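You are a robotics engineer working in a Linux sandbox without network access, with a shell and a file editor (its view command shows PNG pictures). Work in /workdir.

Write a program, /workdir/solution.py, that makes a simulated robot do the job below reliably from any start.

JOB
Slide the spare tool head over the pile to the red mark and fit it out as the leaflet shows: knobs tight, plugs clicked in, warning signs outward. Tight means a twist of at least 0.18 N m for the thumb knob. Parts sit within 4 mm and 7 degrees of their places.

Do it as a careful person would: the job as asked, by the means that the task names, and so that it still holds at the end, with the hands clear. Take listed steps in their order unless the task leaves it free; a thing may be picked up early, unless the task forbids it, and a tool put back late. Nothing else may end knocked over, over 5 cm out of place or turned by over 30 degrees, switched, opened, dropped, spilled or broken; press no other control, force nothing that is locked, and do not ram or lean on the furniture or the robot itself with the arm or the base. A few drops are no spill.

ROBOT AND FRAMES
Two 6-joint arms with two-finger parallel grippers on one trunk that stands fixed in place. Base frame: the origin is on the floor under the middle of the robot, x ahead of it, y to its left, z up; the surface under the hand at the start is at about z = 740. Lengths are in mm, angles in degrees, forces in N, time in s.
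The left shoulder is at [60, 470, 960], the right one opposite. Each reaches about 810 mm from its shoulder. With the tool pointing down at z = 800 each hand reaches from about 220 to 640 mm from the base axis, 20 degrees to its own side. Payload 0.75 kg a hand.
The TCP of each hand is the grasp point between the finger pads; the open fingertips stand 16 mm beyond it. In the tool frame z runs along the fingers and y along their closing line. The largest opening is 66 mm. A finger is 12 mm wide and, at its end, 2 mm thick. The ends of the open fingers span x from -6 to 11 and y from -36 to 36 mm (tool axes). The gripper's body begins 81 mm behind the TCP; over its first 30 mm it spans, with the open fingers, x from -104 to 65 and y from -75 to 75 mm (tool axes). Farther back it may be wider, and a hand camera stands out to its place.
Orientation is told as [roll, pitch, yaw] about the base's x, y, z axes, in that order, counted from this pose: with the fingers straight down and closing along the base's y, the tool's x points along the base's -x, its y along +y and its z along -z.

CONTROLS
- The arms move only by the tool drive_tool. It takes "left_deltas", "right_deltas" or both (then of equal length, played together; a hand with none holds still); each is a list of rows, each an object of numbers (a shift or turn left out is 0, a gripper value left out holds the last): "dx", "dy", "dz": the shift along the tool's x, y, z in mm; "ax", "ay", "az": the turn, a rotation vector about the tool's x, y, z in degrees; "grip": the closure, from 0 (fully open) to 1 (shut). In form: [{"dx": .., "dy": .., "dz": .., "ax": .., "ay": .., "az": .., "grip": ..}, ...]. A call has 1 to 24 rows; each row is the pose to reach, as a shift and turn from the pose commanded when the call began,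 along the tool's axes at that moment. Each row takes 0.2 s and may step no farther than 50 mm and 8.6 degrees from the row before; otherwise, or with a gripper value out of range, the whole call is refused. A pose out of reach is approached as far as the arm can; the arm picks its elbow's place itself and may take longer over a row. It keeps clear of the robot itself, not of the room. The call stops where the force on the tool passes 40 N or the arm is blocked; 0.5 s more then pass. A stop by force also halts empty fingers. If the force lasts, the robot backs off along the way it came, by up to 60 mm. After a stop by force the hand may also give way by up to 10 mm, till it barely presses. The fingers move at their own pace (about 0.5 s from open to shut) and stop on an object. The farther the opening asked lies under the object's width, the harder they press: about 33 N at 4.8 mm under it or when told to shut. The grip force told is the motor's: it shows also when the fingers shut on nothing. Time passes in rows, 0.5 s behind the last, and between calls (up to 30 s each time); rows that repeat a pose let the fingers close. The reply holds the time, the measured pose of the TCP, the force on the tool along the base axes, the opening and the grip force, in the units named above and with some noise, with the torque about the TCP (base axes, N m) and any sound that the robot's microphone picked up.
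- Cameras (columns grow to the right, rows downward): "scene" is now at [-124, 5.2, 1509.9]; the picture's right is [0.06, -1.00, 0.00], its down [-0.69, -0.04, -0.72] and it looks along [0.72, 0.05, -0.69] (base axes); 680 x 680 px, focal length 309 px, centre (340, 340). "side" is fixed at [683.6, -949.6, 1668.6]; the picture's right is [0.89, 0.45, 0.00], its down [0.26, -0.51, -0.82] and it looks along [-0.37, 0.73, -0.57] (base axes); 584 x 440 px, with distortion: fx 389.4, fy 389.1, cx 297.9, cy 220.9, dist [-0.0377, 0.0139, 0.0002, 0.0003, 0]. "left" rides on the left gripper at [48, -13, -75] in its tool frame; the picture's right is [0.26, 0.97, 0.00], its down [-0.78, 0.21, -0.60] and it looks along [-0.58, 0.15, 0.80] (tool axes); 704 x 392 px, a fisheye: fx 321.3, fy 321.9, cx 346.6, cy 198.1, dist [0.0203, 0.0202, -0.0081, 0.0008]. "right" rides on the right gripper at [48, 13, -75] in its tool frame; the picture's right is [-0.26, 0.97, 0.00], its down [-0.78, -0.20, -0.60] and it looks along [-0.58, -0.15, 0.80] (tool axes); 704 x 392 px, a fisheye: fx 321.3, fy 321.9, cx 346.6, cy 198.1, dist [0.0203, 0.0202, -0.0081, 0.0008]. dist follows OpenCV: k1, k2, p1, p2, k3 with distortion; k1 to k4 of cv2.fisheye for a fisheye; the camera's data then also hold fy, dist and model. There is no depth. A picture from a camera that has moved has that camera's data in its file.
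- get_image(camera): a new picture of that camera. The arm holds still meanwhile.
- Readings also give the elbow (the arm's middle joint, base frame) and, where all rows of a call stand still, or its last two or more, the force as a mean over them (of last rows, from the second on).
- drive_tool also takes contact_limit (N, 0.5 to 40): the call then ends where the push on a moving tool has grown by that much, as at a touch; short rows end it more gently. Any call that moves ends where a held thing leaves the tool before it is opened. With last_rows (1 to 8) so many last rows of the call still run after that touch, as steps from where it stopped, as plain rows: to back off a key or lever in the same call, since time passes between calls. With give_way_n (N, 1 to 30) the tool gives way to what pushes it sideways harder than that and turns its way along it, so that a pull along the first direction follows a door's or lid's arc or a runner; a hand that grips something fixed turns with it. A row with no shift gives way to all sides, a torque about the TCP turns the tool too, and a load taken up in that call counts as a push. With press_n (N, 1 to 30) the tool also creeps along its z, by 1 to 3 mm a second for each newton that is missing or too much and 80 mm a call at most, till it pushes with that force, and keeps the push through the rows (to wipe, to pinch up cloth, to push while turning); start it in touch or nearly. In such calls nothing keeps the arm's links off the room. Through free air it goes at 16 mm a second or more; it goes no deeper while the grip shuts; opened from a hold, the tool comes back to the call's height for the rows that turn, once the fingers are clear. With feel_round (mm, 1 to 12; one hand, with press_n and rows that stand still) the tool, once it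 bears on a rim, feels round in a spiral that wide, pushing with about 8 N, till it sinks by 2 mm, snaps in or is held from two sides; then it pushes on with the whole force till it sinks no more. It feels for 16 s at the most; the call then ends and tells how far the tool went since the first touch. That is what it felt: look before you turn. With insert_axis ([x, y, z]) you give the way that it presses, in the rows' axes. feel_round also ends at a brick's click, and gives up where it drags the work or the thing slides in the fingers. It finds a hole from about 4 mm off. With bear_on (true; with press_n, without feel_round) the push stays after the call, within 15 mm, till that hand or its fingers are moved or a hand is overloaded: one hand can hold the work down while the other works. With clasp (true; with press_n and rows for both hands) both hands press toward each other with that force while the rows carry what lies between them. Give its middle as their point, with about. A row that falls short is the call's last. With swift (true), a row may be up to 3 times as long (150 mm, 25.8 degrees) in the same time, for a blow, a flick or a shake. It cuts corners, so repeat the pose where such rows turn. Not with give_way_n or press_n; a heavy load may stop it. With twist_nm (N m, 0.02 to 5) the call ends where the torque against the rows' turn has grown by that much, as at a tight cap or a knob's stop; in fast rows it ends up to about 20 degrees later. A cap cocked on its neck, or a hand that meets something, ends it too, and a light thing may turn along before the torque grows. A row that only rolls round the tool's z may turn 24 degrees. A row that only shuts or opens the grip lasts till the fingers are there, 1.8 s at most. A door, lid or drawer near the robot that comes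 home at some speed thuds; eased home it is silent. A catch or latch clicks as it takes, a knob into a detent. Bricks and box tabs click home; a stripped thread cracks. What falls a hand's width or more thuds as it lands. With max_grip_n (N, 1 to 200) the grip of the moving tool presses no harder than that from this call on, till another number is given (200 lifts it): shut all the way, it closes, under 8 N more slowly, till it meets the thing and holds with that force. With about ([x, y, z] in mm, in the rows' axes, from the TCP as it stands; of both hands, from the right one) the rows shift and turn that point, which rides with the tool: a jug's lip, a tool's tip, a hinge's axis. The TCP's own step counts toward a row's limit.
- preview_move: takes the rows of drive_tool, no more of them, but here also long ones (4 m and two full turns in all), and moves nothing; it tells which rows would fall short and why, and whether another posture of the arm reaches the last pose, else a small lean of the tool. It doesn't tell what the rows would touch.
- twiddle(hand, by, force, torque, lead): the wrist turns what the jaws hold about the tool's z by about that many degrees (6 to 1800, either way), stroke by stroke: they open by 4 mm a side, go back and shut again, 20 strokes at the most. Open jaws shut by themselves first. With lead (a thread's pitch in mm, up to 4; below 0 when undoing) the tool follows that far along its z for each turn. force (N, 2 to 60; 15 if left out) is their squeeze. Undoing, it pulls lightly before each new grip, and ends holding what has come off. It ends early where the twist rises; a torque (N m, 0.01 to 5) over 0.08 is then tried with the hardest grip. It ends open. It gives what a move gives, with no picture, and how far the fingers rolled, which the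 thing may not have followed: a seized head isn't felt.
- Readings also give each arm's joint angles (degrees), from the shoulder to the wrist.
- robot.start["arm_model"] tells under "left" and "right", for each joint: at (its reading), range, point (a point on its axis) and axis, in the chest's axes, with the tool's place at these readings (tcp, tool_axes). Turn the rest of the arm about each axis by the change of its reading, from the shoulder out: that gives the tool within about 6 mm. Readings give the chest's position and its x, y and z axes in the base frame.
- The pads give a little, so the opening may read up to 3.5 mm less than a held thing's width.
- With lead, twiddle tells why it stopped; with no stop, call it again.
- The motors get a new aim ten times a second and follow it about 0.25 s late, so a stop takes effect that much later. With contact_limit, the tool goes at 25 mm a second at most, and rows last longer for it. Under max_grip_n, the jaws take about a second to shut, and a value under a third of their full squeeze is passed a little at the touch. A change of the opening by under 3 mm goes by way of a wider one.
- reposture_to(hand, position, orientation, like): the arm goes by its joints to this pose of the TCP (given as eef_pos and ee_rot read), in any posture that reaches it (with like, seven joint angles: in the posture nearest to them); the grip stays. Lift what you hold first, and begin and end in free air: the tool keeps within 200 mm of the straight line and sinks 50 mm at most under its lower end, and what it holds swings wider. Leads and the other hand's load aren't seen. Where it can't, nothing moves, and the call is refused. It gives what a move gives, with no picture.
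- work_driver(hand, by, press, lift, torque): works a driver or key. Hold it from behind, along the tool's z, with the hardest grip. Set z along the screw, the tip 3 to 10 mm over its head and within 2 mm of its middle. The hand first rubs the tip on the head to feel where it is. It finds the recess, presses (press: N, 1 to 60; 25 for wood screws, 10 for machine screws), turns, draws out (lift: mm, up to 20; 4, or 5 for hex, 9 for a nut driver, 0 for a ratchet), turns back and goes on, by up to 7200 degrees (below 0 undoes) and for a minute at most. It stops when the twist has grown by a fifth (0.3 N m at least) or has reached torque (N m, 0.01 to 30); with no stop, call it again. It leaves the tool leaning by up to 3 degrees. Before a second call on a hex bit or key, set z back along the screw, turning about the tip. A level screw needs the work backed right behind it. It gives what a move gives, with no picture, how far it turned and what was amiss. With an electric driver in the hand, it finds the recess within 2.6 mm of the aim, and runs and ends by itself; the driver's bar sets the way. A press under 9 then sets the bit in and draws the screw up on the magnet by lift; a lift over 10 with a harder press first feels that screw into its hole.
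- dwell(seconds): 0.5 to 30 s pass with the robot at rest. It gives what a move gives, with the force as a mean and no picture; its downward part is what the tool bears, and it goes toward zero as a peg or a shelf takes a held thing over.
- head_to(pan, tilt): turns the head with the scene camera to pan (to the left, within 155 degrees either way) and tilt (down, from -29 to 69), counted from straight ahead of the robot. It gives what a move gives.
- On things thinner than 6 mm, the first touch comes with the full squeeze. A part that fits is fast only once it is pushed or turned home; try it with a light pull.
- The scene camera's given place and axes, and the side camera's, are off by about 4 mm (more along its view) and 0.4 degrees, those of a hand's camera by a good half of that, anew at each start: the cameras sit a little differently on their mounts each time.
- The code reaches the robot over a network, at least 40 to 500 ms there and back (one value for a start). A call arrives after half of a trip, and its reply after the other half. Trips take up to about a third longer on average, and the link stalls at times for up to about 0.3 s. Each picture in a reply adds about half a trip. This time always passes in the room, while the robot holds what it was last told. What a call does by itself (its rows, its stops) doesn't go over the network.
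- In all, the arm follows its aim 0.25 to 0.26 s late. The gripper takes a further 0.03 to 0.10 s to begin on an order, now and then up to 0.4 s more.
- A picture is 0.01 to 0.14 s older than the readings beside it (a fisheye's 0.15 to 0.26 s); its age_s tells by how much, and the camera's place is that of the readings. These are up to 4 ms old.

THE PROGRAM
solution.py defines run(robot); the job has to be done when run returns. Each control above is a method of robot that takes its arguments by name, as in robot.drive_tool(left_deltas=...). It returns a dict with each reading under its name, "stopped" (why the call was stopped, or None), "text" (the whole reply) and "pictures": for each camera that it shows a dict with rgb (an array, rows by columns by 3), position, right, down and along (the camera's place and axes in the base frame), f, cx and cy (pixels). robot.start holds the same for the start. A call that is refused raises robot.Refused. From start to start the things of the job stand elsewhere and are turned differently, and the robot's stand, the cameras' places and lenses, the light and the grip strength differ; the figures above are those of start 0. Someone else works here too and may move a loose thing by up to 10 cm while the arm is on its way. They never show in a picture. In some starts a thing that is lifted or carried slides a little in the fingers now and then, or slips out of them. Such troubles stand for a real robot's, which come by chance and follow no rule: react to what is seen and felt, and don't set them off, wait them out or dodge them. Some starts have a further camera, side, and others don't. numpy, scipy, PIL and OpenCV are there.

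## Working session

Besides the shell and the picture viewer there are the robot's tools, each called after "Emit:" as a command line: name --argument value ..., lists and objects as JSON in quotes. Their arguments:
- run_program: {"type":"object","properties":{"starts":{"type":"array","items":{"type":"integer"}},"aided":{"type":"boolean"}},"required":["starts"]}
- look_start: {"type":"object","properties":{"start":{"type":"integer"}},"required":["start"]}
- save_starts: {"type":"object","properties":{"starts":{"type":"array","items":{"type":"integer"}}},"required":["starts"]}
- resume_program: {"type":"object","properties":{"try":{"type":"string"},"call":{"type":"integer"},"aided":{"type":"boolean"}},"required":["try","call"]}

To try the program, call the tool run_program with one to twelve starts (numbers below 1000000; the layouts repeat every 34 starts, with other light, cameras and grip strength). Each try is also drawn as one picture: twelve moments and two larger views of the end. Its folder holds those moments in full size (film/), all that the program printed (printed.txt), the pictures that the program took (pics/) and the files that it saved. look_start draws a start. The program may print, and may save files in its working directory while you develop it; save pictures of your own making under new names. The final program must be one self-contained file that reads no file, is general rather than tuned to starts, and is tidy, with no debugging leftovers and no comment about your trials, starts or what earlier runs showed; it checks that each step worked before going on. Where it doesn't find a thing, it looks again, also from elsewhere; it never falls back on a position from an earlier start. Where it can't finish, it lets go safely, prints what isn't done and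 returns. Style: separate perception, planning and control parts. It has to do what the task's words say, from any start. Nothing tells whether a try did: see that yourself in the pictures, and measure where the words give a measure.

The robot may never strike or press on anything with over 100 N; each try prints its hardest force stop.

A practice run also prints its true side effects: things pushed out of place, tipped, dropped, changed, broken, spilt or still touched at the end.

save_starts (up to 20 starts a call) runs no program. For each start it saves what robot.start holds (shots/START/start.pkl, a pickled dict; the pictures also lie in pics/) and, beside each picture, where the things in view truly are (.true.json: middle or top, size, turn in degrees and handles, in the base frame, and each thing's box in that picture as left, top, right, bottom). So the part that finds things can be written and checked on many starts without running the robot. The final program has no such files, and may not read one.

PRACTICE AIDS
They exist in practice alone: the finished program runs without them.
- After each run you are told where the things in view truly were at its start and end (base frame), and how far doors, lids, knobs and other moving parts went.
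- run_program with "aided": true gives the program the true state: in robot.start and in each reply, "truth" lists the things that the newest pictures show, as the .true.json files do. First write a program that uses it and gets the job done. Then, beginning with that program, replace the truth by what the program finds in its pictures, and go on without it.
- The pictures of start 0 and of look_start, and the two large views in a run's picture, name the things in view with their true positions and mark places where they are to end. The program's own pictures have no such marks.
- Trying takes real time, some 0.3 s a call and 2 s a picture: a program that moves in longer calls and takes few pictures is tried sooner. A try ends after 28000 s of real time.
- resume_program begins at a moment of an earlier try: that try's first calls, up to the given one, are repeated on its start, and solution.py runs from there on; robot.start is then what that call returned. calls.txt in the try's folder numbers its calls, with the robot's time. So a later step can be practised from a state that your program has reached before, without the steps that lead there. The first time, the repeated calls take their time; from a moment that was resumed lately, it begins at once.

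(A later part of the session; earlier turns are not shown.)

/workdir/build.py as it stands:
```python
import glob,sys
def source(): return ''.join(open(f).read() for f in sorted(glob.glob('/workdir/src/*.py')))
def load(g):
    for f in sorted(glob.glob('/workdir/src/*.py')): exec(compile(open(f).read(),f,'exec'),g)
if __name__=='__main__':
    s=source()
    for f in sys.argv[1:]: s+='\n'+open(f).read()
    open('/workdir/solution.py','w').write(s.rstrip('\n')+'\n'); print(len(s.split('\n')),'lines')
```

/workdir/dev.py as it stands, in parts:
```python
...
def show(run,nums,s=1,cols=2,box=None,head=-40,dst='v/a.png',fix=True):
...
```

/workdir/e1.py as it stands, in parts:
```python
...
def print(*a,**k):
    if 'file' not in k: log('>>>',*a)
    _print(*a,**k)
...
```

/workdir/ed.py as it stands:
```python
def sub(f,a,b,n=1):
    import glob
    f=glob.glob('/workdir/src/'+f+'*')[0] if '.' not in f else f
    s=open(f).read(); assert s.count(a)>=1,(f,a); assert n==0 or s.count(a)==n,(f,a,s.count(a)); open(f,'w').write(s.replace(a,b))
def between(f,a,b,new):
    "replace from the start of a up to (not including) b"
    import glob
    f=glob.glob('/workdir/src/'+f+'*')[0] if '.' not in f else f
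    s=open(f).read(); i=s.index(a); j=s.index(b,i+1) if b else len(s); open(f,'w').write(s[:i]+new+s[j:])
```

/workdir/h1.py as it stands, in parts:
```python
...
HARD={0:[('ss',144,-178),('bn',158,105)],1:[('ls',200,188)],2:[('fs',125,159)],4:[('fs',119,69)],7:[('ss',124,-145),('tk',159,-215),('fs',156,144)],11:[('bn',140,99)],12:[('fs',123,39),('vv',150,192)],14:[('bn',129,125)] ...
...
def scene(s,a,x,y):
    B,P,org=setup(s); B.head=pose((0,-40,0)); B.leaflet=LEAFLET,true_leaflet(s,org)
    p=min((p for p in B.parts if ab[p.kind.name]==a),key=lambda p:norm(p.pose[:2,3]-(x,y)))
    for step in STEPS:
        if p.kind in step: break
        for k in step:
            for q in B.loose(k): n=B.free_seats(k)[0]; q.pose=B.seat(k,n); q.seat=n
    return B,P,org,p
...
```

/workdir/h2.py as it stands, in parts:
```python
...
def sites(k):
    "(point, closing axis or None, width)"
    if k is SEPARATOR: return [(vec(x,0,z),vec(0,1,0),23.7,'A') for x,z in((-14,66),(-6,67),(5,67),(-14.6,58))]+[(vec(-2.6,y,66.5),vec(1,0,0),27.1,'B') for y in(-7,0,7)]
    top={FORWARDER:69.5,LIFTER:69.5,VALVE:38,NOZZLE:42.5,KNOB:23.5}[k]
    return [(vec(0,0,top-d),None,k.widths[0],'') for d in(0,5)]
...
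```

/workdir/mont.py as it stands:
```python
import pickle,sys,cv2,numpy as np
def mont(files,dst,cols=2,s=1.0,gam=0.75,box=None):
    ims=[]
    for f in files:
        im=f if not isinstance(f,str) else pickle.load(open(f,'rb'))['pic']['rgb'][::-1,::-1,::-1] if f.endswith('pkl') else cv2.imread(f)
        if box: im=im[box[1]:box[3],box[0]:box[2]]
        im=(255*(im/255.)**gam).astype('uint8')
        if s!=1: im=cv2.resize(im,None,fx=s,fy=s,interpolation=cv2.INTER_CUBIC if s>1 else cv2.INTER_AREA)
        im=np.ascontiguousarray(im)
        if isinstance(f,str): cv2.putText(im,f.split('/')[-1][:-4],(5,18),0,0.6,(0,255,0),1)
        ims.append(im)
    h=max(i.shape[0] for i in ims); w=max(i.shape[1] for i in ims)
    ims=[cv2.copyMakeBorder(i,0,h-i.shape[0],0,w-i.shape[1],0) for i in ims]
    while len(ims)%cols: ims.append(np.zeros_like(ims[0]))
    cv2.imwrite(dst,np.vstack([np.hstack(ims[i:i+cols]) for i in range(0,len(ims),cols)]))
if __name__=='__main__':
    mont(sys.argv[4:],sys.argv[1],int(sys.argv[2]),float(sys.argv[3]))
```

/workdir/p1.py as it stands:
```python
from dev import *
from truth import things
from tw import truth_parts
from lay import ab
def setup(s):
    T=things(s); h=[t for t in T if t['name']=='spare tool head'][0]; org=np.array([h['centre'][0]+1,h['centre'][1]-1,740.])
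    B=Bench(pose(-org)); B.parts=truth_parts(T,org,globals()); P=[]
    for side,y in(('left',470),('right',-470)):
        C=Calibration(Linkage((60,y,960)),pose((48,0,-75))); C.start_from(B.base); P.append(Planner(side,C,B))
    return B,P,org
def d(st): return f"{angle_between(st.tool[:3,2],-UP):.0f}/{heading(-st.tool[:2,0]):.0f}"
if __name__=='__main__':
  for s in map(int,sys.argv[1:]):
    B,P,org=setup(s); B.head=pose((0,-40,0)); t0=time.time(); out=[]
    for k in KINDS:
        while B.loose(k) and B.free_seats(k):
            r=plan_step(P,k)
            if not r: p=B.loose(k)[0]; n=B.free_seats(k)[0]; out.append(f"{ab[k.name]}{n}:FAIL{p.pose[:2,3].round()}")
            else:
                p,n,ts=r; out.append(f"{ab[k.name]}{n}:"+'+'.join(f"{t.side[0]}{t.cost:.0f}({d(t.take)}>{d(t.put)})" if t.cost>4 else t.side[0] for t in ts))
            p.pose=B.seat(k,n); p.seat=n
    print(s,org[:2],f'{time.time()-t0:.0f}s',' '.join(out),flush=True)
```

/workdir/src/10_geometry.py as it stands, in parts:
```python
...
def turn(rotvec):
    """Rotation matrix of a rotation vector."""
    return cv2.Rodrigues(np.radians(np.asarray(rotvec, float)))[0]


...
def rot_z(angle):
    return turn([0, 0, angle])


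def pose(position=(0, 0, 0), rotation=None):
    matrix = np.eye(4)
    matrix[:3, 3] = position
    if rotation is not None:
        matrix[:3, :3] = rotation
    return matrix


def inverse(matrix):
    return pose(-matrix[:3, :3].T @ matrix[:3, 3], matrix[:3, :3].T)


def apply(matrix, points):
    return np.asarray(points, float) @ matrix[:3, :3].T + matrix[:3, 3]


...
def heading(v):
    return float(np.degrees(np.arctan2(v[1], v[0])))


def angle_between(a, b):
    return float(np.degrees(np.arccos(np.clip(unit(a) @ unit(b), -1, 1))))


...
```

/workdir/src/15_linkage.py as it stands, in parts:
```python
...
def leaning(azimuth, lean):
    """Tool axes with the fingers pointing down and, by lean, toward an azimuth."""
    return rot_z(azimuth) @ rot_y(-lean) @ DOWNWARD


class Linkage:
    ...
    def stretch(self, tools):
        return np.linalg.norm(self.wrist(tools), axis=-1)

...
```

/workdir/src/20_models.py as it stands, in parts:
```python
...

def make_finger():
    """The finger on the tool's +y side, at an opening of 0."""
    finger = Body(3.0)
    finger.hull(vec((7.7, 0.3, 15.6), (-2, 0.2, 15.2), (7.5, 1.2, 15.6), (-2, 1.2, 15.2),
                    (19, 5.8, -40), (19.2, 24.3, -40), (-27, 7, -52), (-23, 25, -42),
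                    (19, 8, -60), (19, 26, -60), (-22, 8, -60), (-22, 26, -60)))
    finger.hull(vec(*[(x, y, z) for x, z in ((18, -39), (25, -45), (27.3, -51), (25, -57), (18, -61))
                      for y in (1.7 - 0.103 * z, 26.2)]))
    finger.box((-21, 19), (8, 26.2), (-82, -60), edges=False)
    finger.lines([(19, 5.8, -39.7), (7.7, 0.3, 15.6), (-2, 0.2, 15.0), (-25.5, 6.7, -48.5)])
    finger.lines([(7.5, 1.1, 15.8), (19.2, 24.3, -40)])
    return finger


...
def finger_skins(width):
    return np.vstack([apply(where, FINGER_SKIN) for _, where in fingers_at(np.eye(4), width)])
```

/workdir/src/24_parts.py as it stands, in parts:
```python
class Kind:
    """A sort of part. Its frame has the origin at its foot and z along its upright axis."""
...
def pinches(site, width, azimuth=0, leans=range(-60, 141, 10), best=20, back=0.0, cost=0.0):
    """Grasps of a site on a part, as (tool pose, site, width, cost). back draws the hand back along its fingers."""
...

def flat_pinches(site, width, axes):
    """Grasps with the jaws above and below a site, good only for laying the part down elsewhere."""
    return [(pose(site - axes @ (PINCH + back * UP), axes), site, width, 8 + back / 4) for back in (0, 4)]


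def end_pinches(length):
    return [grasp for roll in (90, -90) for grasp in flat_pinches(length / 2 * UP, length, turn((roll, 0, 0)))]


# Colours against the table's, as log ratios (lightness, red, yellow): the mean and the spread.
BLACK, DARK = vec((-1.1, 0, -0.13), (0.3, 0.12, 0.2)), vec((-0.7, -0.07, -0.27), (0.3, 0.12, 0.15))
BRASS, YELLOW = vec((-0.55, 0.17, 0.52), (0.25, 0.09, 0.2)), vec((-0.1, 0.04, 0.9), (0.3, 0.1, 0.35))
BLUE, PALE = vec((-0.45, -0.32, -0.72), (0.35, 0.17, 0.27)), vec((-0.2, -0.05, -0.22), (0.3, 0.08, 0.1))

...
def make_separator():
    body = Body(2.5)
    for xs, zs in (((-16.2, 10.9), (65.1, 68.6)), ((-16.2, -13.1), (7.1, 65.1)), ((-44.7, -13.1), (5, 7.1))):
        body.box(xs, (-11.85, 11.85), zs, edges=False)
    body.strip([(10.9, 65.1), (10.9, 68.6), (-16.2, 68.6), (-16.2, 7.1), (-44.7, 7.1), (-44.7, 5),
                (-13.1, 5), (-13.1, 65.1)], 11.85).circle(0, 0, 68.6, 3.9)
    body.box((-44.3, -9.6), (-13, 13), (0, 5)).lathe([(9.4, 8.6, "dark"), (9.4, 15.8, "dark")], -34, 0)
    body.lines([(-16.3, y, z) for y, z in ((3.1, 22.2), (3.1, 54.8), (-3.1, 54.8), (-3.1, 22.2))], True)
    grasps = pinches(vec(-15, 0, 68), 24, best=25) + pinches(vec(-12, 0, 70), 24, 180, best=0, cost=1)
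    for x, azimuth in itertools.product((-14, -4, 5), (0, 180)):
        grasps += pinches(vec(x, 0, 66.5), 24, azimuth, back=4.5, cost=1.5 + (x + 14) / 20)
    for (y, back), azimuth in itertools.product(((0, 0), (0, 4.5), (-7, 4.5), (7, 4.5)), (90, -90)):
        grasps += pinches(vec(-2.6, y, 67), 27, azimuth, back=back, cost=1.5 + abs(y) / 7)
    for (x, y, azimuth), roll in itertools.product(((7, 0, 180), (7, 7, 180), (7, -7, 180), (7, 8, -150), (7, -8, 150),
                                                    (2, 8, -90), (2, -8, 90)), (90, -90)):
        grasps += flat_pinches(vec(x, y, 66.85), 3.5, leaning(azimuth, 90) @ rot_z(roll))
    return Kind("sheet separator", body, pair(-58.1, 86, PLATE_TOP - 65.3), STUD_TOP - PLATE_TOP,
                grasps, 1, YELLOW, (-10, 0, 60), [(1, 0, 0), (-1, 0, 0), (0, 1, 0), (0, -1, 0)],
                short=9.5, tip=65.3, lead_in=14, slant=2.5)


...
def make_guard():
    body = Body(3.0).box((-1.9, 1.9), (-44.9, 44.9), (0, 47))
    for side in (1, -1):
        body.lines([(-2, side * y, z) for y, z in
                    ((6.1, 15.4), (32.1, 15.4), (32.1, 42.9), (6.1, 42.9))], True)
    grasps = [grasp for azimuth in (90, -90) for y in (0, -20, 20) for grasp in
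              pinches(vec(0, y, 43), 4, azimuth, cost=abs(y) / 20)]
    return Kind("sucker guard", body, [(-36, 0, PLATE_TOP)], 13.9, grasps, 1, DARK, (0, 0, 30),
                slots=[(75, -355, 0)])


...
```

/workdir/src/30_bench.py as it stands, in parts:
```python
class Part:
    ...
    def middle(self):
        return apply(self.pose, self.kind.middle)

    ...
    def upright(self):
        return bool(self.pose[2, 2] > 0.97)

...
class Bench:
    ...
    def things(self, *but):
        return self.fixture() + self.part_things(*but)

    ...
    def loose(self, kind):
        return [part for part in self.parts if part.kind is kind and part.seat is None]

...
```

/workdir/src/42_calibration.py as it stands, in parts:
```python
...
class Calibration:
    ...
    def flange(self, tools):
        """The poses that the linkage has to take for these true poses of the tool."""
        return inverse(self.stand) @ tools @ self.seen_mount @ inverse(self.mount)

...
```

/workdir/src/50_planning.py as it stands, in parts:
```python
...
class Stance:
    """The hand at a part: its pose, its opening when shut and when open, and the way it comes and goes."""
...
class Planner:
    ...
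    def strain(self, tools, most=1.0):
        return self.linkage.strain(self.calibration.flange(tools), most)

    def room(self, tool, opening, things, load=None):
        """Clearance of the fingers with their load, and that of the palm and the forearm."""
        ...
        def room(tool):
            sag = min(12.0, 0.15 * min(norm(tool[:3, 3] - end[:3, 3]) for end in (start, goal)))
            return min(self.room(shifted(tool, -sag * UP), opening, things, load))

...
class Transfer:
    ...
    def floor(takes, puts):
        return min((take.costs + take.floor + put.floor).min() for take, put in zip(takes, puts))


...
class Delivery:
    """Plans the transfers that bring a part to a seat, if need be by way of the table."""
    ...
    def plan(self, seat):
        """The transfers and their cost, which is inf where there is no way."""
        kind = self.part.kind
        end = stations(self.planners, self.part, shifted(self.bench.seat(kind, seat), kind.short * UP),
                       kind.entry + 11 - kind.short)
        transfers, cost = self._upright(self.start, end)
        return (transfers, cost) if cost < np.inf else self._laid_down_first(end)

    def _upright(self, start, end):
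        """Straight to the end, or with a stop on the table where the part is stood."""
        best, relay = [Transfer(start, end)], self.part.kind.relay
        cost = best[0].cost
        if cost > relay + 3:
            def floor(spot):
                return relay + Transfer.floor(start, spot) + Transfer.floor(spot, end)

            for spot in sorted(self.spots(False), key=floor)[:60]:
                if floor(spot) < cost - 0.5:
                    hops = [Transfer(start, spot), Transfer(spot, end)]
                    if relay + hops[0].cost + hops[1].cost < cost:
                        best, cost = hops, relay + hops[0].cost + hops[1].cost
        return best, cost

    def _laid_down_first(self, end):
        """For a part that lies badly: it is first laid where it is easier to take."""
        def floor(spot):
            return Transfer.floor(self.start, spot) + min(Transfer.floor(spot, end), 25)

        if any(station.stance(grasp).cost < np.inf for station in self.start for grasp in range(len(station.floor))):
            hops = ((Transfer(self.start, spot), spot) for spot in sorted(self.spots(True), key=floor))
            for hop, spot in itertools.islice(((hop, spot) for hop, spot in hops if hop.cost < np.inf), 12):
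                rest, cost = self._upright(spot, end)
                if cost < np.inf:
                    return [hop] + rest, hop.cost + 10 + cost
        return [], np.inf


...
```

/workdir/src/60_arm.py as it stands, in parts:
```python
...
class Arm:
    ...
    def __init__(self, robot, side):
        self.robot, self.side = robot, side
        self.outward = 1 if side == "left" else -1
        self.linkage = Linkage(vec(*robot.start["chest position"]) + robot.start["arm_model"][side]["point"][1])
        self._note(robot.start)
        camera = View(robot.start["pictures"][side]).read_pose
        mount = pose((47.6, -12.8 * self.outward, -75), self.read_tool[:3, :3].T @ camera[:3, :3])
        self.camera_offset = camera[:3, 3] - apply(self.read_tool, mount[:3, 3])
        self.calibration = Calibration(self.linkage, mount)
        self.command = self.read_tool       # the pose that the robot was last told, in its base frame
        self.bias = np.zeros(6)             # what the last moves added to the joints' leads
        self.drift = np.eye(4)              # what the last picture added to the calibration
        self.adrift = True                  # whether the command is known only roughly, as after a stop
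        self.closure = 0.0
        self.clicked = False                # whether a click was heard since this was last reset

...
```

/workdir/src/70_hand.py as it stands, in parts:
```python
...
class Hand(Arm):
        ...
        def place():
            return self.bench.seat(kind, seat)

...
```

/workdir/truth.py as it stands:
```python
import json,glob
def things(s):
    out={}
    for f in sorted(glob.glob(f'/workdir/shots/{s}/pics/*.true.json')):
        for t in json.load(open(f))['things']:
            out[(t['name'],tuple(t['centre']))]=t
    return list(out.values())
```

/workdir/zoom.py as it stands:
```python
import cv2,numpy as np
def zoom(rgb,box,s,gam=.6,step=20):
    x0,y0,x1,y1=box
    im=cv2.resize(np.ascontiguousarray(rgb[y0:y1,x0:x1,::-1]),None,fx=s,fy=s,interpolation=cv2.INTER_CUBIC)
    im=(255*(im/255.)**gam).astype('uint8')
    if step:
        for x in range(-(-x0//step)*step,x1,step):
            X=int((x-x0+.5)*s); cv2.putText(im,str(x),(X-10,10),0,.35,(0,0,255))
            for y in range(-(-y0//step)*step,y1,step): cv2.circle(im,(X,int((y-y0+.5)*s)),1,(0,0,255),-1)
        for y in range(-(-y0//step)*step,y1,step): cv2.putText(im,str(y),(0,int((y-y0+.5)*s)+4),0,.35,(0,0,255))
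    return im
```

```bash
cd /workdir && cp -r src src_033 && cat > src/52_sweeping.py <<'E'


# =============================================================================
# Planning: sweeping a part out from behind the frame, where no finger gets at it
# =============================================================================

LANE_XS, LANE_END = (95, 185), 225      # the lane behind the frame; its ends count from the frame's middle


def along_lane(points, side):
    """How far out the points are toward one side's end of the lane."""
    return (points[..., 1] + TRAVEL / 2) * outward(side)


def in_lane(part, beyond=15):
    return LANE_XS[0] < part.middle[0] < LANE_XS[1] and abs(along_lane(part.middle, "left")) < LANE_END + beyond


def ahead_in_lane(bench, part, side):
    """The other parts that a sweep to this side would meet."""
    return [other for other in bench.parts if other is not part and in_lane(other, 70)
            and along_lane(other.middle - part.middle - (0, TRAVEL / 2, 0), side) > -60]


class Relief:
    """The height of the table and of some things on it, with a margin about them."""

    CELL, CORNER, SHAPE = 2.0, vec(-150, -400), (240, 400)

    def __init__(self, things, margin):
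        cells = np.indices(self.SHAPE).reshape(2, -1).T * self.CELL + self.CORNER
        eye, heights = 1e6 * UP, np.full(len(cells), margin)
        rays = np.c_[cells, 0 * heights] - eye
        for body, where in things:
            entries = body.entries(apply(inverse(where), eye), rays @ where[:3, :3], margin)
            heights = np.maximum(heights, eye[2] * (1 - entries.min(0)))
        self.heights = cv2.dilate(heights.reshape(self.SHAPE), np.ones((1, 7)))

    def lifts(self, points):
        """How far each set of points has to rise to be clear."""
        cells = np.rint((points[..., :2] - self.CORNER) / self.CELL).astype(int).clip(0, np.array(self.SHAPE) - 1)
        return (self.heights[cells[..., 0], cells[..., 1]] - points[..., 2]).max(-1)


class Sweep:
    """One arm's ways to draw the guard, hanging from its fingers, along the lane and past a part.

    It serves as a station for the guard, whose stance is where the hand comes to the lane's end.
    """

    STEP, OVER = 16.0, 85.0         # between the poses; the guard's height on its way in and out

    def __init__(self, planner, part, guard):
        bench, self.planner, self.side = planner.bench, planner, planner.side
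        self.relief = Relief(bench.things(guard, part, *ahead_in_lane(bench, part, self.side)) + [bench.leaflet], 3.5)
        skin = apply(part.pose, part.kind.skin)
        reach = along_lane(skin, self.side)
        self.marks = np.arange(reach.min() - 8, max(LANE_END, reach.min() + 50) + self.STEP / 2, self.STEP)
        self.x, self.height = part.middle[0], skin[:, 2].max()
        ahead, sense = heading(part.middle - planner.calibration.shoulder), outward(self.side)
        self.axes = np.array([leaning(ahead + aside, lean) @ rot_z(sense * roll) for aside in range(-30, 41, 10)
                              for lean in range(10, 66, 5) for roll in range(-50, 21, 10)])
        self.floor = np.where(np.abs(GUARD.sites[:, 1]) > 30, 0.0, np.inf)
        self._stances = {}

    def stance(self, grasp):
        if grasp not in self._stances:
            tools, cost = self.path(inverse(GUARD.grasps[grasp])) if self.floor[grasp] < np.inf else ([None], np.inf)
            self._stances[grasp], self.floor[grasp] = Stance(tools[0], cost=cost), cost
        return self._stances[grasp]

    def path(self, hold):
        """The hand's poses with this hold: in over the part, down behind it, out low and up. And their cost."""
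        sense = outward(self.side)
        plate = apply(hold, GUARD.body.points[::2]) @ self.axes.swapaxes(1, 2)
        edge = apply(hold, [(0, -45 * np.sign(inverse(hold)[1, 3]), z) for z in (0, GUARD.height)])
        edge, faces = edge @ self.axes.swapaxes(1, 2), self.axes[:, :, 1] * sense
        low = plate[..., 2] < plate[..., 2].min(1, keepdims=True) + self.height - 10
        fronts = np.where(low, plate[..., 1] * sense, -np.inf).max(1)
        hand = np.vstack([finger_skins(4)[::2], PALM_SKINS[self.side][::3]]) @ self.axes.swapaxes(1, 2)
        points = np.concatenate([plate, hand], 1)
        slants = 6 * np.abs(faces[:, 0] + 0.15) + 4 * np.abs(faces[:, 2]) + np.ptp(edge[..., 2], axis=1) / 10

        lows, highs, costs, turns = [], [], [], 0.0
        for mark in self.marks:
            options = []
            for aside in (-6, 0, 6, 12, 18):
                tools = np.tile(np.eye(4), (len(self.axes), 1, 1))
                tools[:, :3, :3] = self.axes
                tools[:, 0, 3] = self.x + aside - edge[..., 0].mean(1)
                tools[:, 1, 3] = (mark - fronts) * sense - TRAVEL / 2
                tools[:, 2, 3] = self.relief.lifts(points + tools[:, None, :3, 3])
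                raised = tools.copy()
                raised[:, 2, 3] = np.maximum(tools[:, 2, 3], self.OVER - plate[..., 2].min(1))
                cost = ((tools[:, 2, 3] + edge[..., 2].mean(1)) / 3 + abs(aside) / 8 + slants
                        + self.planner.strain(tools) / 4 + self.planner.strain(raised) / 4)
                i = (cost + turns).argmin()
                options.append(((cost + turns)[i], cost[i], tools[i], raised[i]))
            _, cost, tool, raised = min(options, key=lambda option: option[0])
            turns = Rotation.from_matrix(tool[:3, :3].T @ self.axes).magnitude() * 5
            lows, highs, costs = lows + [tool], highs + [raised], costs + [cost]
        return highs[::-1] + lows + [lows[-2], highs[-2]], np.mean(costs)


def plan_sweep(planners, part):
    """The transfers that bring the guard to a sweep of this part, and the sweep; or None."""
    for guard in planners[0].bench.loose(GUARD) * in_lane(part):
        sweeps = [Sweep(planner, part, guard) for planner in planners]
        transfers, cost = Delivery(planners, guard).upright(sweeps)
        if cost < np.inf:
            return guard, transfers, sweeps[SIDES.index(transfers[-1].side)]
    return None
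E
python - <<'E'
from ed import *
sub('20','''def make_finger():''','''def outward(side):
    """The sense of y toward an arm's own side."""
    return 1 if side == "left" else -1


def make_finger():''')
sub('60','self.outward = 1 if side == "left" else -1','self.outward = outward(side)')
sub('24','''              pinches(vec(0, y, 43), 4, azimuth, cost=abs(y) / 20)]
''','''              pinches(vec(0, y, 43), 4, azimuth, cost=abs(y) / 20)]
    for end, z in itertools.product((1, -1), (12, 25, 38)):     # by its ends, for sweeping
        grasps += pinches(vec(0, 42 * end, z), 4, 90 * end, leans=(-35, -45, -55))
''')
between('24','    for (x, y, azimuth), roll in itertools.product(((7, 0, 180)','    return Kind("sheet separator"','')
between('24','def flat_pinches','# Colours against','''def end_pinches(length):
    """Grasps from end to end of a part that lies, good only for laying it down elsewhere."""
    site = length / 2 * UP
    return [(pose(site - axes @ (PINCH + back * UP), axes), site, length, 8 + back / 4)
            for axes in (turn((90, 0, 0)), turn((-90, 0, 0))) for back in (0, 4)]


''')
sub('50','''        transfers, cost = self._upright(self.start, end)
''','''        transfers, cost = self.upright(end)
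''')
sub('50','''    def _upright(self, start, end):
        """Straight to the end, or with a stop on the table where the part is stood."""
''','''    def upright(self, end, start=None):
        """Straight to the end, or with a stop on the table where the part is stood."""
        start = start or self.start
''')
sub('50','self._upright(spot, end)','self.upright(end, spot)')
E
cat > z2.py <<'E'
from h1 import *
print(len(FINGER_SKIN),len(PALM_SKINS['left']),len(GUARD.body.points),len(GUARD.grasps))
for s in map(int,sys.argv[1:]):
    a,x,y=HARD[s][0]; B,P,org,p=scene(s,a,x,y); t0=time.time()
    g,ts,sw=plan_sweep(P,p)
    print(s,a,f'{time.time()-t0:.0f}s','ahead',[ab[q.kind.name] for q in ahead_in_lane(B,p,sw.side)],'+'.join(f'{t.side[0]}{t.cost:.0f}(g{t.grasp},{d(t.take)}>{d(t.put)} at {t.place[:2,3].round()} yaw {heading(t.place[:3,0]):.0f})' for t in ts))
    hold=inverse(GUARD.grasps[ts[-1].grasp]); T,c=sw.path(hold); n=len(sw.marks); pl=sw.planner
    print('  floors',sw.floor[-18:].round(1),'site',GUARD.sites[ts[-1].grasp])
    for t,h in zip(T[n:2*n],T[:n][::-1]):
        e=apply(t@hold,[(0,-45*np.sign(inverse(hold)[1,3]),z) for z in (0,47)]); f=t[:3,1]*outward(sw.side)
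        print('  ',e.round().ravel(),f'face {heading(f):.0f} tilt {np.degrees(np.arcsin(f[2])):.0f} lean {angle_between(t[:3,2],-UP):.0f} az {heading(t[:3,2]):.0f} tip',apply(t,(2.5,0,15)).round(),'room',np.round(pl.room(t,4,B.things(g,p),apply(hold,GUARD.skin)),1),'str',round(pl.linkage.stretch(pl.calibration.flange(h))))
E
(timeout 500 python z2.py 4 11 0 > /tmp/a.txt 2>&1 &) ; timeout 500 python z2.py 12 7 > /tmp/b.txt 2>&1; sleep 30; cat /tmp/a.txt /tmp/b.txt
```

```text
320 556 260 144
Traceback (most recent call last):
  File "/workdir/z2.py", line 5, in <module>
    g,ts,sw=plan_sweep(P,p)
            ~~~~~~~~~~^^^^^
  File "/workdir/src/52_sweeping.py", line 107, in plan_sweep
    for guard in planners[0].bench.loose(GUARD) * in_lane(part):
                 ~~~~~~~~~~~~~~~~~~~~~~~~~~~~~~~^~~~~~~~~~~~~~~
TypeError: can't multiply sequence by non-int of type 'numpy.bool'
320 556 260 144
Traceback (most recent call last):
  File "/workdir/z2.py", line 5, in <module>
    g,ts,sw=plan_sweep(P,p)
            ~~~~~~~~~~^^^^^
  File "/workdir/src/52_sweeping.py", line 107, in plan_sweep
    for guard in planners[0].bench.loose(GUARD) * in_lane(part):
                 ~~~~~~~~~~~~~~~~~~~~~~~~~~~~~~~^~~~~~~~~~~~~~~
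TypeError: can't multiply sequence by non-int of type 'numpy.bool'
```

```bash
cd /workdir && python - <<'E'
from ed import *
sub('52','''    for guard in planners[0].bench.loose(GUARD) * in_lane(part):
''','''    for guard in planners[0].bench.loose(GUARD):
''')
E
(timeout 500 python z2.py 4 11 0 > /tmp/a.txt 2>&1 &) ; timeout 500 python z2.py 12 7 > /tmp/b.txt 2>&1; sleep 40; cat /tmp/a.txt /tmp/b.txt
```

```text
320 556 260 144
12 fs 44s ahead ['vv'] r5(g10,42/86>40/50 at [-175.   50.] yaw -40)+l13(g141,35/-130>45/5 at [154. 200.] yaw 88)
  floors [10.7 10.1 12.6 10.1  9.8 12.1  9.8 10.7 13.3 10.9 10.1 12.  10.1  9.7 12.1  9.8 10.7 13.3] site [  0. -42.  38.]
   [151. -14.  27. 107.   4.  28.] face 67 tilt -8 lean 55 az -29 tip [128.   9. 109.] room [ 2.8 11.7] str 595
   [151.   2.  27. 107.  20.  28.] face 67 tilt -8 lean 55 az -29 tip [128.  25. 109.] room [ 2.8 14.5] str 587
   [151.  21.  19. 107.  40.  23.] face 68 tilt -8 lean 50 az -29 tip [134.  40. 102.] room [ 2.9 17.2] str 599
   [151.  37.  19. 107.  56.  23.] face 68 tilt -8 lean 50 az -29 tip [134.  56. 102.] room [ 2.9 17.2] str 591
   [151.  53.  19. 107.  72.  23.] face 68 tilt -8 lean 50 az -29 tip [134.  72. 102.] room [ 2.9 17.2] str 584
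   [158.  77.   7. 112.  88.  15.] face 78 tilt -7 lean 45 az -19 tip [145.  91.  92.] room [ 3.2 17.5] str 602
   [158.  93.   7. 112. 104.  15.] face 78 tilt -7 lean 45 az -19 tip [145. 107.  92.] room [ 3.2 17.5] str 595
   [158. 124.   4. 112. 123.  13.] face 91 tilt 0 lean 45 az 1 tip [142. 124.  90.] room [-0.4 13.1] str 601
   [158. 140.   4. 112. 139.  13.] face 91 tilt 0 lean 45 az 1 tip [142. 140.  90.] room [-0.4 13.1] str 594
   [158. 156.   4. 112. 155.  13.] face 91 tilt 0 lean 45 az 1 tip [142. 156.  90.] room [-0.4 13.1] str 587
   [158. 172.   4. 112. 171.  12.] face 91 tilt 0 lean 45 az 1 tip [142. 172.  90.] room [-0.5  6.4] str 580
   [158. 188.   4. 112. 187.  12.] face 91 tilt 0 lean 45 az 1 tip [142. 188.  90.] room [-8.2  6.3] str 574
   [146. 195.   3. 100. 198.  12.] face 88 tilt -7 lean 45 az -9 tip [131. 206.  89.] room [-7.7 13.6] str 550
7 ss 42s ahead ['tk'] r9(g141,35/-90>45/-1 at [ 171. -249.] yaw 89)
  floors [6.4 5.3 5.2 6.  4.7 4.6 5.4 5.  5.5 6.3 5.3 5.2 6.  4.6 4.6 5.4 5.  5.5] site [  0. -42.  38.]
   [ 163. -113.    7.  117. -115.   15.] face -88 tilt -7 lean 45 az 9 tip [ 148. -124.   92.] room [ 2.3 12.2] str 599
   [ 163. -129.    7.  117. -131.   15.] face -88 tilt -7 lean 45 az 9 tip [ 148. -140.   92.] room [ 2.3 18. ] str 590
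   [ 163. -152.    4.  117. -151.   12.] face -91 tilt -0 lean 45 az -1 tip [ 147. -152.   90.] room [ 1.6 14.2] str 596
   [ 163. -168.    4.  117. -167.   12.] face -91 tilt -0 lean 45 az -1 tip [ 147. -168.   90.] room [ 1.6 14.2] str 587
   [ 163. -184.    4.  117. -183.   12.] face -91 tilt -0 lean 45 az -1 tip [ 147. -184.   90.] room [ 1.6 14.2] str 578
   [ 163. -200.    4.  117. -199.   12.] face -91 tilt -0 lean 45 az -1 tip [ 147. -200.   90.] room [-2.2 14.2] str 570
   [ 163. -216.    4.  117. -215.   12.] face -91 tilt -0 lean 45 az -1 tip [ 147. -216.   90.] room [-5.2  6.3] str 561
   [ 163. -232.    4.  117. -231.   12.] face -91 tilt -0 lean 45 az -1 tip [ 147. -232.   90.] room [0.4 6.3] str 554
   [ 163. -248.    3.  117. -247.   11.] face -91 tilt -0 lean 45 az -1 tip [ 147. -248.   89.] room [3.4 6.5] str 546
```

```bash
cd /workdir && sleep 30; cat /tmp/a.txt
```

```text
320 556 260 144
4 fs 44s ahead [] r18(g141,35/-90>40/7 at [ 154. -229.] yaw 103)
  floors [ inf  inf  inf  inf 16.5 16.6 15.1 15.  16.3  inf  inf  inf  inf 16.3 16.6 15.  14.6 16.3] site [  0. -42.  38.]
   [130. 136. 111. 108.  95. 104.] face -31 tilt 18 lean 65 az 50 tip [ 88. 111. 183.] room [ 2.7 20. ] str 602
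   [147. 113.  76. 115.  80.  68.] face -45 tilt 9 lean 65 az 40 tip [107.  91. 151.] room [ 4.3 20. ] str 600
   [152.  96.  64. 110.  77.  56.] face -64 tilt -9 lean 65 az 30 tip [118.  66. 139.] room [4.3 3.5] str 595
   [151.  74.  48. 111.  50.  44.] face -60 tilt -0 lean 60 az 30 tip [119.  55. 127.] room [4.4 6.3] str 598
   [145.  55.  38. 105.  32.  38.] face -60 tilt -0 lean 55 az 30 tip [119.  40. 120.] room [3.5 6.2] str 600
   [154.  36.  46. 108.  24.  46.] face -75 tilt -8 lean 55 az 20 tip [128.  17. 127.] room [4.  6.3] str 599
   [143.  41.  26. 107.  12.  27.] face -51 tilt -16 lean 55 az 50 tip [136.   6. 105.] room [4.8 3.5] str 597
   [145.  16.  18. 105.  -7.  23.] face -63 tilt -15 lean 50 az 40 tip [137. -13. 100.] room [3.2 7. ] str 595
   [147.  -8.  11. 103. -23.  20.] face -74 tilt -14 lean 45 az 30 tip [140. -32.  95.] room [ 2.9 10.3] str 601
   [147. -24.  11. 103. -39.  20.] face -74 tilt -14 lean 45 az 30 tip [140. -48.  95.] room [ 2.9 10.5] str 592
   [147. -40.  11. 103. -55.  20.] face -74 tilt -14 lean 45 az 30 tip [140. -64.  95.] room [ 2.9 10.5] str 584
   [147. -67.   5. 103. -78.  17.] face -77 tilt -6 lean 40 az 20 tip [142. -78.  91.] room [ 3.8 12.9] str 597
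   [147. -83.   5. 103. -94.  17.] face -77 tilt -6 lean 40 az 20 tip [142. -94.  91.] room [ 3.8 14.8] str 589
   [ 147.  -99.    5.  103. -110.   17.] face -77 tilt -6 lean 40 az 20 tip [ 142. -110.   91.] room [ 3.8 20. ] str 581
   [ 147. -115.    5.  103. -126.   17.] face -77 tilt -6 lean 40 az 20 tip [ 142. -126.   91.] room [ 3.8 20. ] str 573
   [ 147. -131.    5.  103. -142.   17.] face -77 tilt -6 lean 40 az 20 tip [ 142. -142.   91.] room [ 3.8 20. ] str 566
   [ 147. -147.    5.  103. -158.   17.] face -77 tilt -6 lean 40 az 20 tip [ 142. -158.   91.] room [ 3.8 20. ] str 559
   [ 147. -163.    5.  103. -174.   17.] face -77 tilt -6 lean 40 az 20 tip [ 142. -174.   91.] room [ 3.8 20. ] str 553
   [ 147. -179.    5.  103. -190.   17.] face -77 tilt -6 lean 40 az 20 tip [ 142. -190.   91.] room [ 3.8 17.6] str 547
   [ 147. -195.    5.  103. -206.   17.] face -77 tilt -6 lean 40 az 20 tip [ 142. -206.   91.] room [ 3.4 18.7] str 541
   [ 147. -211.    5.  103. -222.   17.] face -77 tilt -6 lean 40 az 20 tip [ 142. -222.   91.] room [ 3.8 20. ] str 536
   [ 141. -227.    3.   97. -238.   16.] face -77 tilt -6 lean 40 az 20 tip [ 136. -238.   90.] room [ 3.1 20. ] str 525
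11 bn 41s ahead [] r4(g8,28/97>20/90 at [-175.  -70.] yaw -0)+l10(g132,35/90>50/11 at [167. 211.] yaw -88)
  floors [7.4 6.2 6.5 6.9 6.  6.6 6.4 6.2 7.5 7.4 6.2 6.5 6.9 6.  6.6 6.4 6.2 7.5] site [ 0. 42. 38.]
   [163.  71.  15. 117.  78.  19.] face 82 tilt -8 lean 50 az -14 tip [142.  85.  98.] room [ 1.6 13.5] str 589
   [169.  94.  10. 123.  98.  14.] face 86 tilt 0 lean 50 az -4 tip [146.  96.  94.] room [-0.1  8.4] str 598
   [169. 110.  10. 123. 114.  14.] face 86 tilt 0 lean 50 az -4 tip [146. 112.  94.] room [-0.1  8.4] str 590
   [163. 126.   4. 117. 130.  12.] face 86 tilt 0 lean 45 az -4 tip [147. 127.  90.] room [ 1.6 14. ] str 598
   [163. 142.   4. 117. 146.  12.] face 86 tilt 0 lean 45 az -4 tip [147. 143.  90.] room [ 1.6 14. ] str 591
   [163. 158.   4. 117. 162.  12.] face 86 tilt 0 lean 45 az -4 tip [147. 159.  90.] room [1.6 7.4] str 585
   [163. 174.   4. 117. 178.  12.] face 86 tilt 0 lean 45 az -4 tip [147. 175.  90.] room [1.6 6.3] str 579
   [163. 190.   3. 117. 194.  12.] face 86 tilt 0 lean 45 az -4 tip [147. 191.  89.] room [0.9 5.5] str 573
   [163. 205.   4. 117. 204.   8.] face 92 tilt -8 lean 50 az -4 tip [140. 215.  87.] room [ 3.4 10.6] str 544
0 ss 41s ahead [] r10(g142,45/-90>45/-8 at [ 174. -248.] yaw 89)
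  floors [8.1 6.1 5.7 6.7 5.9 5.5 6.5 6.2 6.1 8.1 6.1 5.6 6.7 5.9 5.7 6.5 6.1 6.1] site [  0. -42.  38.]
   [172. -79.  10. 128. -94.  12.] face -72 tilt -29 lean 50 az 46 tip [ 158. -126.   82.] room [3.5 3.5] str 593
   [ 172.  -95.    7.  128. -110.    9.] face -72 tilt -29 lean 50 az 46 tip [ 158. -142.   78.] room [0.4 2.1] str 584
   [ 179. -123.    4.  133. -136.    7.] face -76 tilt -21 lean 45 az 36 tip [ 161. -158.   81.] room [3.4 8. ] str 589
   [ 179. -139.    4.  133. -152.    7.] face -76 tilt -21 lean 45 az 36 tip [ 161. -174.   81.] room [3.4 5.8] str 580
   [ 173. -174.    3.  127. -181.    8.] face -81 tilt -6 lean 40 az 16 tip [ 151. -186.   86.] room [ 3.4 13.9] str 591
   [ 173. -190.    3.  127. -197.    8.] face -81 tilt -6 lean 40 az 16 tip [ 151. -202.   86.] room [ 3.4 12.8] str 581
   [ 173. -206.    3.  127. -213.    8.] face -81 tilt -6 lean 40 az 16 tip [ 151. -218.   86.] room [ 3.4 14.2] str 571
   [ 173. -229.    3.  127. -234.    7.] face -84 tilt -0 lean 40 az 6 tip [ 149. -231.   86.] room [ 2.8 11.5] str 572
   [ 173. -243.    4.  126. -242.    4.] face -91 tilt -7 lean 45 az 6 tip [ 142. -252.   84.] room [ 3.5 12.6] str 540
```

```bash
cd /workdir && sed -n '/== bn 1 left/,/== sg/p' runs/033_start17/log.txt | cut -c1-200 | head -50; sed -n '/== rg 1 right/,$p' runs/033_start17/log.txt | cut -c1-160 | head -40
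```

```text
== bn 1 left 1 g 29 20/20 20/-20 cost 2.8 t 940.4
   [118] pre [1.8 -0.0 0.2 -0.1 -0.3 0.0] 0.37 106 cam (0.7, 133)
   [119] pre [1.8 -0.1 0.1 -0.3 -0.1 0.0] 0.3 111 cam (0.57, 82)
>>> Trying again: the blower nozzle is not where it was.
== searched 3 122 969.4 rg[5 -310 0] rg[5 -400 0] sg[76 -356 0] bn[-138 342 0] missing []
== bn 1 left 1 g 50 20/30 20/-80 cost 3.1 t 969.4
   [123] pre [2.6 1.0 -0.1 -0.2 -0.3 0.0] 0.38 105 cam (0.6, 101)
   [124] pre [0.3 0.2 -0.1 -0.1 -0.2 0.0] 0.26 107 cam (0.57, 63)
>>> Trying again: the blower nozzle is not where it was.
== searched 3 127 997.5 rg[5 -310 0] rg[5 -400 0] sg[76 -356 0] bn[-140 341 0] missing []
== bn 1 left 1 g 28 10/-20 10/-80 cost 3.4 t 997.5
   [128] pre [1.7 1.3 0.1 0.1 -0.1 0.0] 0.49 98 cam (0.61, 80)
   [129] pre [2.5 -0.1 0.2 0.6 -0.2 0.0] 0.34 105 cam None
>>> Trying again: the blower nozzle is not where it was.
== searched 3 132 1024.7 rg[5 -310 0] rg[5 -400 0] sg[76 -356 0] bn[-139 342 0] missing []
== bn 1 left 1 g 2 40/-20 40/-170 cost 3.8 t 1024.7
   [133] pre [-1.4 0.4 -0.0 0.1 -0.2 -0.0] 0.61 72 cam None
   [134] pre [0.2 0.1 -0.1 -0.1 -0.1 -0.0] 0.57 55 cam None
   [135] held [1.1 -0.3 -4.5 -0.9 -6.8 -0.8] 0.71 70 cam None w 14.5
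   [136] held [-0.2 0.0 0.1 0.1 -0.1 0.1] 0.64 70 cam 0.75 w 14.5
   settle [0.0 0.0 26.7] [0.3 -0.7 -0.1]
   settle [0.0 0.0 26.7] [0.2 -0.2 0.5]
   tip to [0.0 0.0 18.7] [-0.4 0.4 18.4] [2.7, -6.9, 3.4]
   [137] held [0.4 -0.0 -0.6 -0.2 0.5 -0.2] 0.73 65 cam 0.75 w 14.5
   tip to [0.1 -0.5 5.1] [0.4 -0.1 9.3] [0.1, -3.7, 7.8]
   tip to [0.1 -0.5 0.0] [1.3 -2.4 7.9] [-12.1, 22.5, 10.5]
   tip to [0.1 -0.5 0.0] [1.7 -2.2 4.1] [2.6, -9.0, 11.5]
   tip to [0.1 -0.5 0.0] [1.3 -2.2 1.8] [4.7, -11.1, 9.4]
   ! left 1059.7 ['heard: snap']
   tip to [0.1 -0.5 0.0] [0.9 -1.6 0.8] [8.9, -19.1, 3.5]
   TRUTH blower nozzle [-66. -14.  97.]
   [138] seated bn [-0.1 0.2 1.0 0.5 0.3 0.0] z 77.3 0.76 67 cam 0.67
== sg 0 right 1 g 8 20/90 20/90 cost 1.6 t 1063.5
== rg 1 right 2 g 8 20/-0 20/40 cost 0.6 t 1129.3
   [151] pre [-0.5 0.9 0.6 -0.2 -0.1 0.4] 0.63 105 cam (0.59, 167)
   [152] pre [-0.5 -0.4 0.8 -0.2 -0.2 -0.7] 0.7 101 cam (0.55, 110)
   [153] held [-1.0 0.4 -0.2 1.1 1.1 0.6] 0.67 127 cam 0.52 w 25.3
   [154] held [-1.1 0.1 1.3 -0.1 3.4 -0.4] 0.65 123 cam 0.69 w 25.3
   [155] held [-0.1 0.0 0.1 0.0 -0.0 0.1] 0.64 123 cam 0.67 w 25.3
== rg 1 left 1 g 92 20/-50 20/-90 cost 0.6 t 1152.7
   TRUTH rear guide [-184.    2.    5.]
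   [156] pre [1.4 -0.3 0.0 0.1 -0.1 -0.2] 0.05 130 cam (0.67, 293)
>>> Trying again: the rear guide is not where it was.
== searched 3 159 1178.9 rg[-147 23 4]L missing []
== rg 1 left 2 g 34 15/-121 70/-140 cost 12.0 t 1178.9
   [160] pre [0.4 1.0 3.8 -1.2 -1.2 0.3] 0.79 98 cam None
   [161] pre [0.2 0.3 0.2 -4.2 -1.6 0.1] 0.76 97 cam None
   [162] held [-5.1 0.1 4.1 -1.8 1.7 -1.8] 0.77 87 cam None w 25.4
   [163] held [-1.8 0.1 -7.5 0.5 4.1 0.6] 0.12 104 cam None w 25.4
   [164] held [-1.2 -0.0 4.1 0.4 25.1 -0.6] 0.15 103 cam None w 25.4
   [165] held [0.9 -0.3 -1.1 0.7 1.0 0.0] 0.75 85 cam None w 25.4
   [166] held [1.4 -0.7 -2.2 0.4 -0.4 0.3] 0.74 101 cam None w 25.4
== rg 1 left 1 g 91 10/-51 10/-90 cost 0.7 t 1212.9
   TRUTH rear guide [-163.  145.   34.]
   [167] pre [-2.2 -3.1 0.2 0.1 0.0 -1.7] 0.62 121 cam (0.73, 284)
   [168] pre [-0.2 -0.1 0.6 -0.2 -0.1 0.2] 0.64 129 cam (0.72, 172)
   [169] held [-0.3 -0.6 -1.0 -0.5 0.1 -0.2] 0.6 115 cam 0.78 w 17.3
   [170] held [-0.1 -0.1 0.1 0.0 -0.1 -0.1] 0.63 115 cam 0.72 w 17.3
   settle [0.0 0.0 55.1] [-1.3 0.9 0.6]
   settle [0.0 0.0 55.1] [-0.6 0.2 -1.9]
   tip to [0.0 0.0 47.1] [-1.0 0.8 43.8] [8.5, -5.8, 1.6]
   [171] held [-0.4 0.2 0.3 -1.1 -1.1 0.3] 0.54 89 cam 0.76 w 17.3
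   tip to [0.1 -0.5 28.5] [0.1 -0.2 27.2] [10.4, -7.4, 3.2]
   tip to [0.1 -0.5 12.2] [0.2 -0.1 12.8] [6.2, -3.3, 4.7]
   tip to [0.1 -0.5 4.0] [0.1 0.0 3.5] [1.7, -1.4, 3.8]
   TRUTH rear guide [-26.  88.  82.]
   [172] seated rg [-0.6 -0.1 -3.6 1.6 0.5 0.3] z 44.3 0.79 60 cam 0.76
   [173] seated rg [-0.1 -0.3 -2.9 -1.1 3.0 -3.7] z 45.0 0.7 55 cam 0.65
   [174] seated rg [-0.2 0.1 -0.3 0.0 0.3 -1.2] z 47.6 0.75 72 cam 0.7
== slide left 40/-40 t 1249.4
   HEAD moved 2.1 to -39.9
>>> The head stands at the mark and is fitted out.
real time 1309 robot 1266.7 MB 316 cpu 104
```

```bash
cd /workdir && python -c "
from dev import *
show('033_start17',[118,119,124,134,155,156],fix=False)
"; python -c "
from truth import things
print([t for t in things(17) if 'nozzle' in t['name']])"
```

```text
[{'name': 'blower nozzle', 'centre': [353.0, 362.0, 766.0], 'size': [16.0, 16.0, 46.0], 'yaw': 19.0, 'tilt': 7, 'foot_top_z': [742.0, 791.0]}, {'name': 'blower nozzle', 'centre': [356.0, 85.0, 763.0], 'size': [16.0, 16.0, 46.0], 'yaw': 113.0, 'tilt': 0, 'foot_top_z': [740.0, 787.0]}]
```

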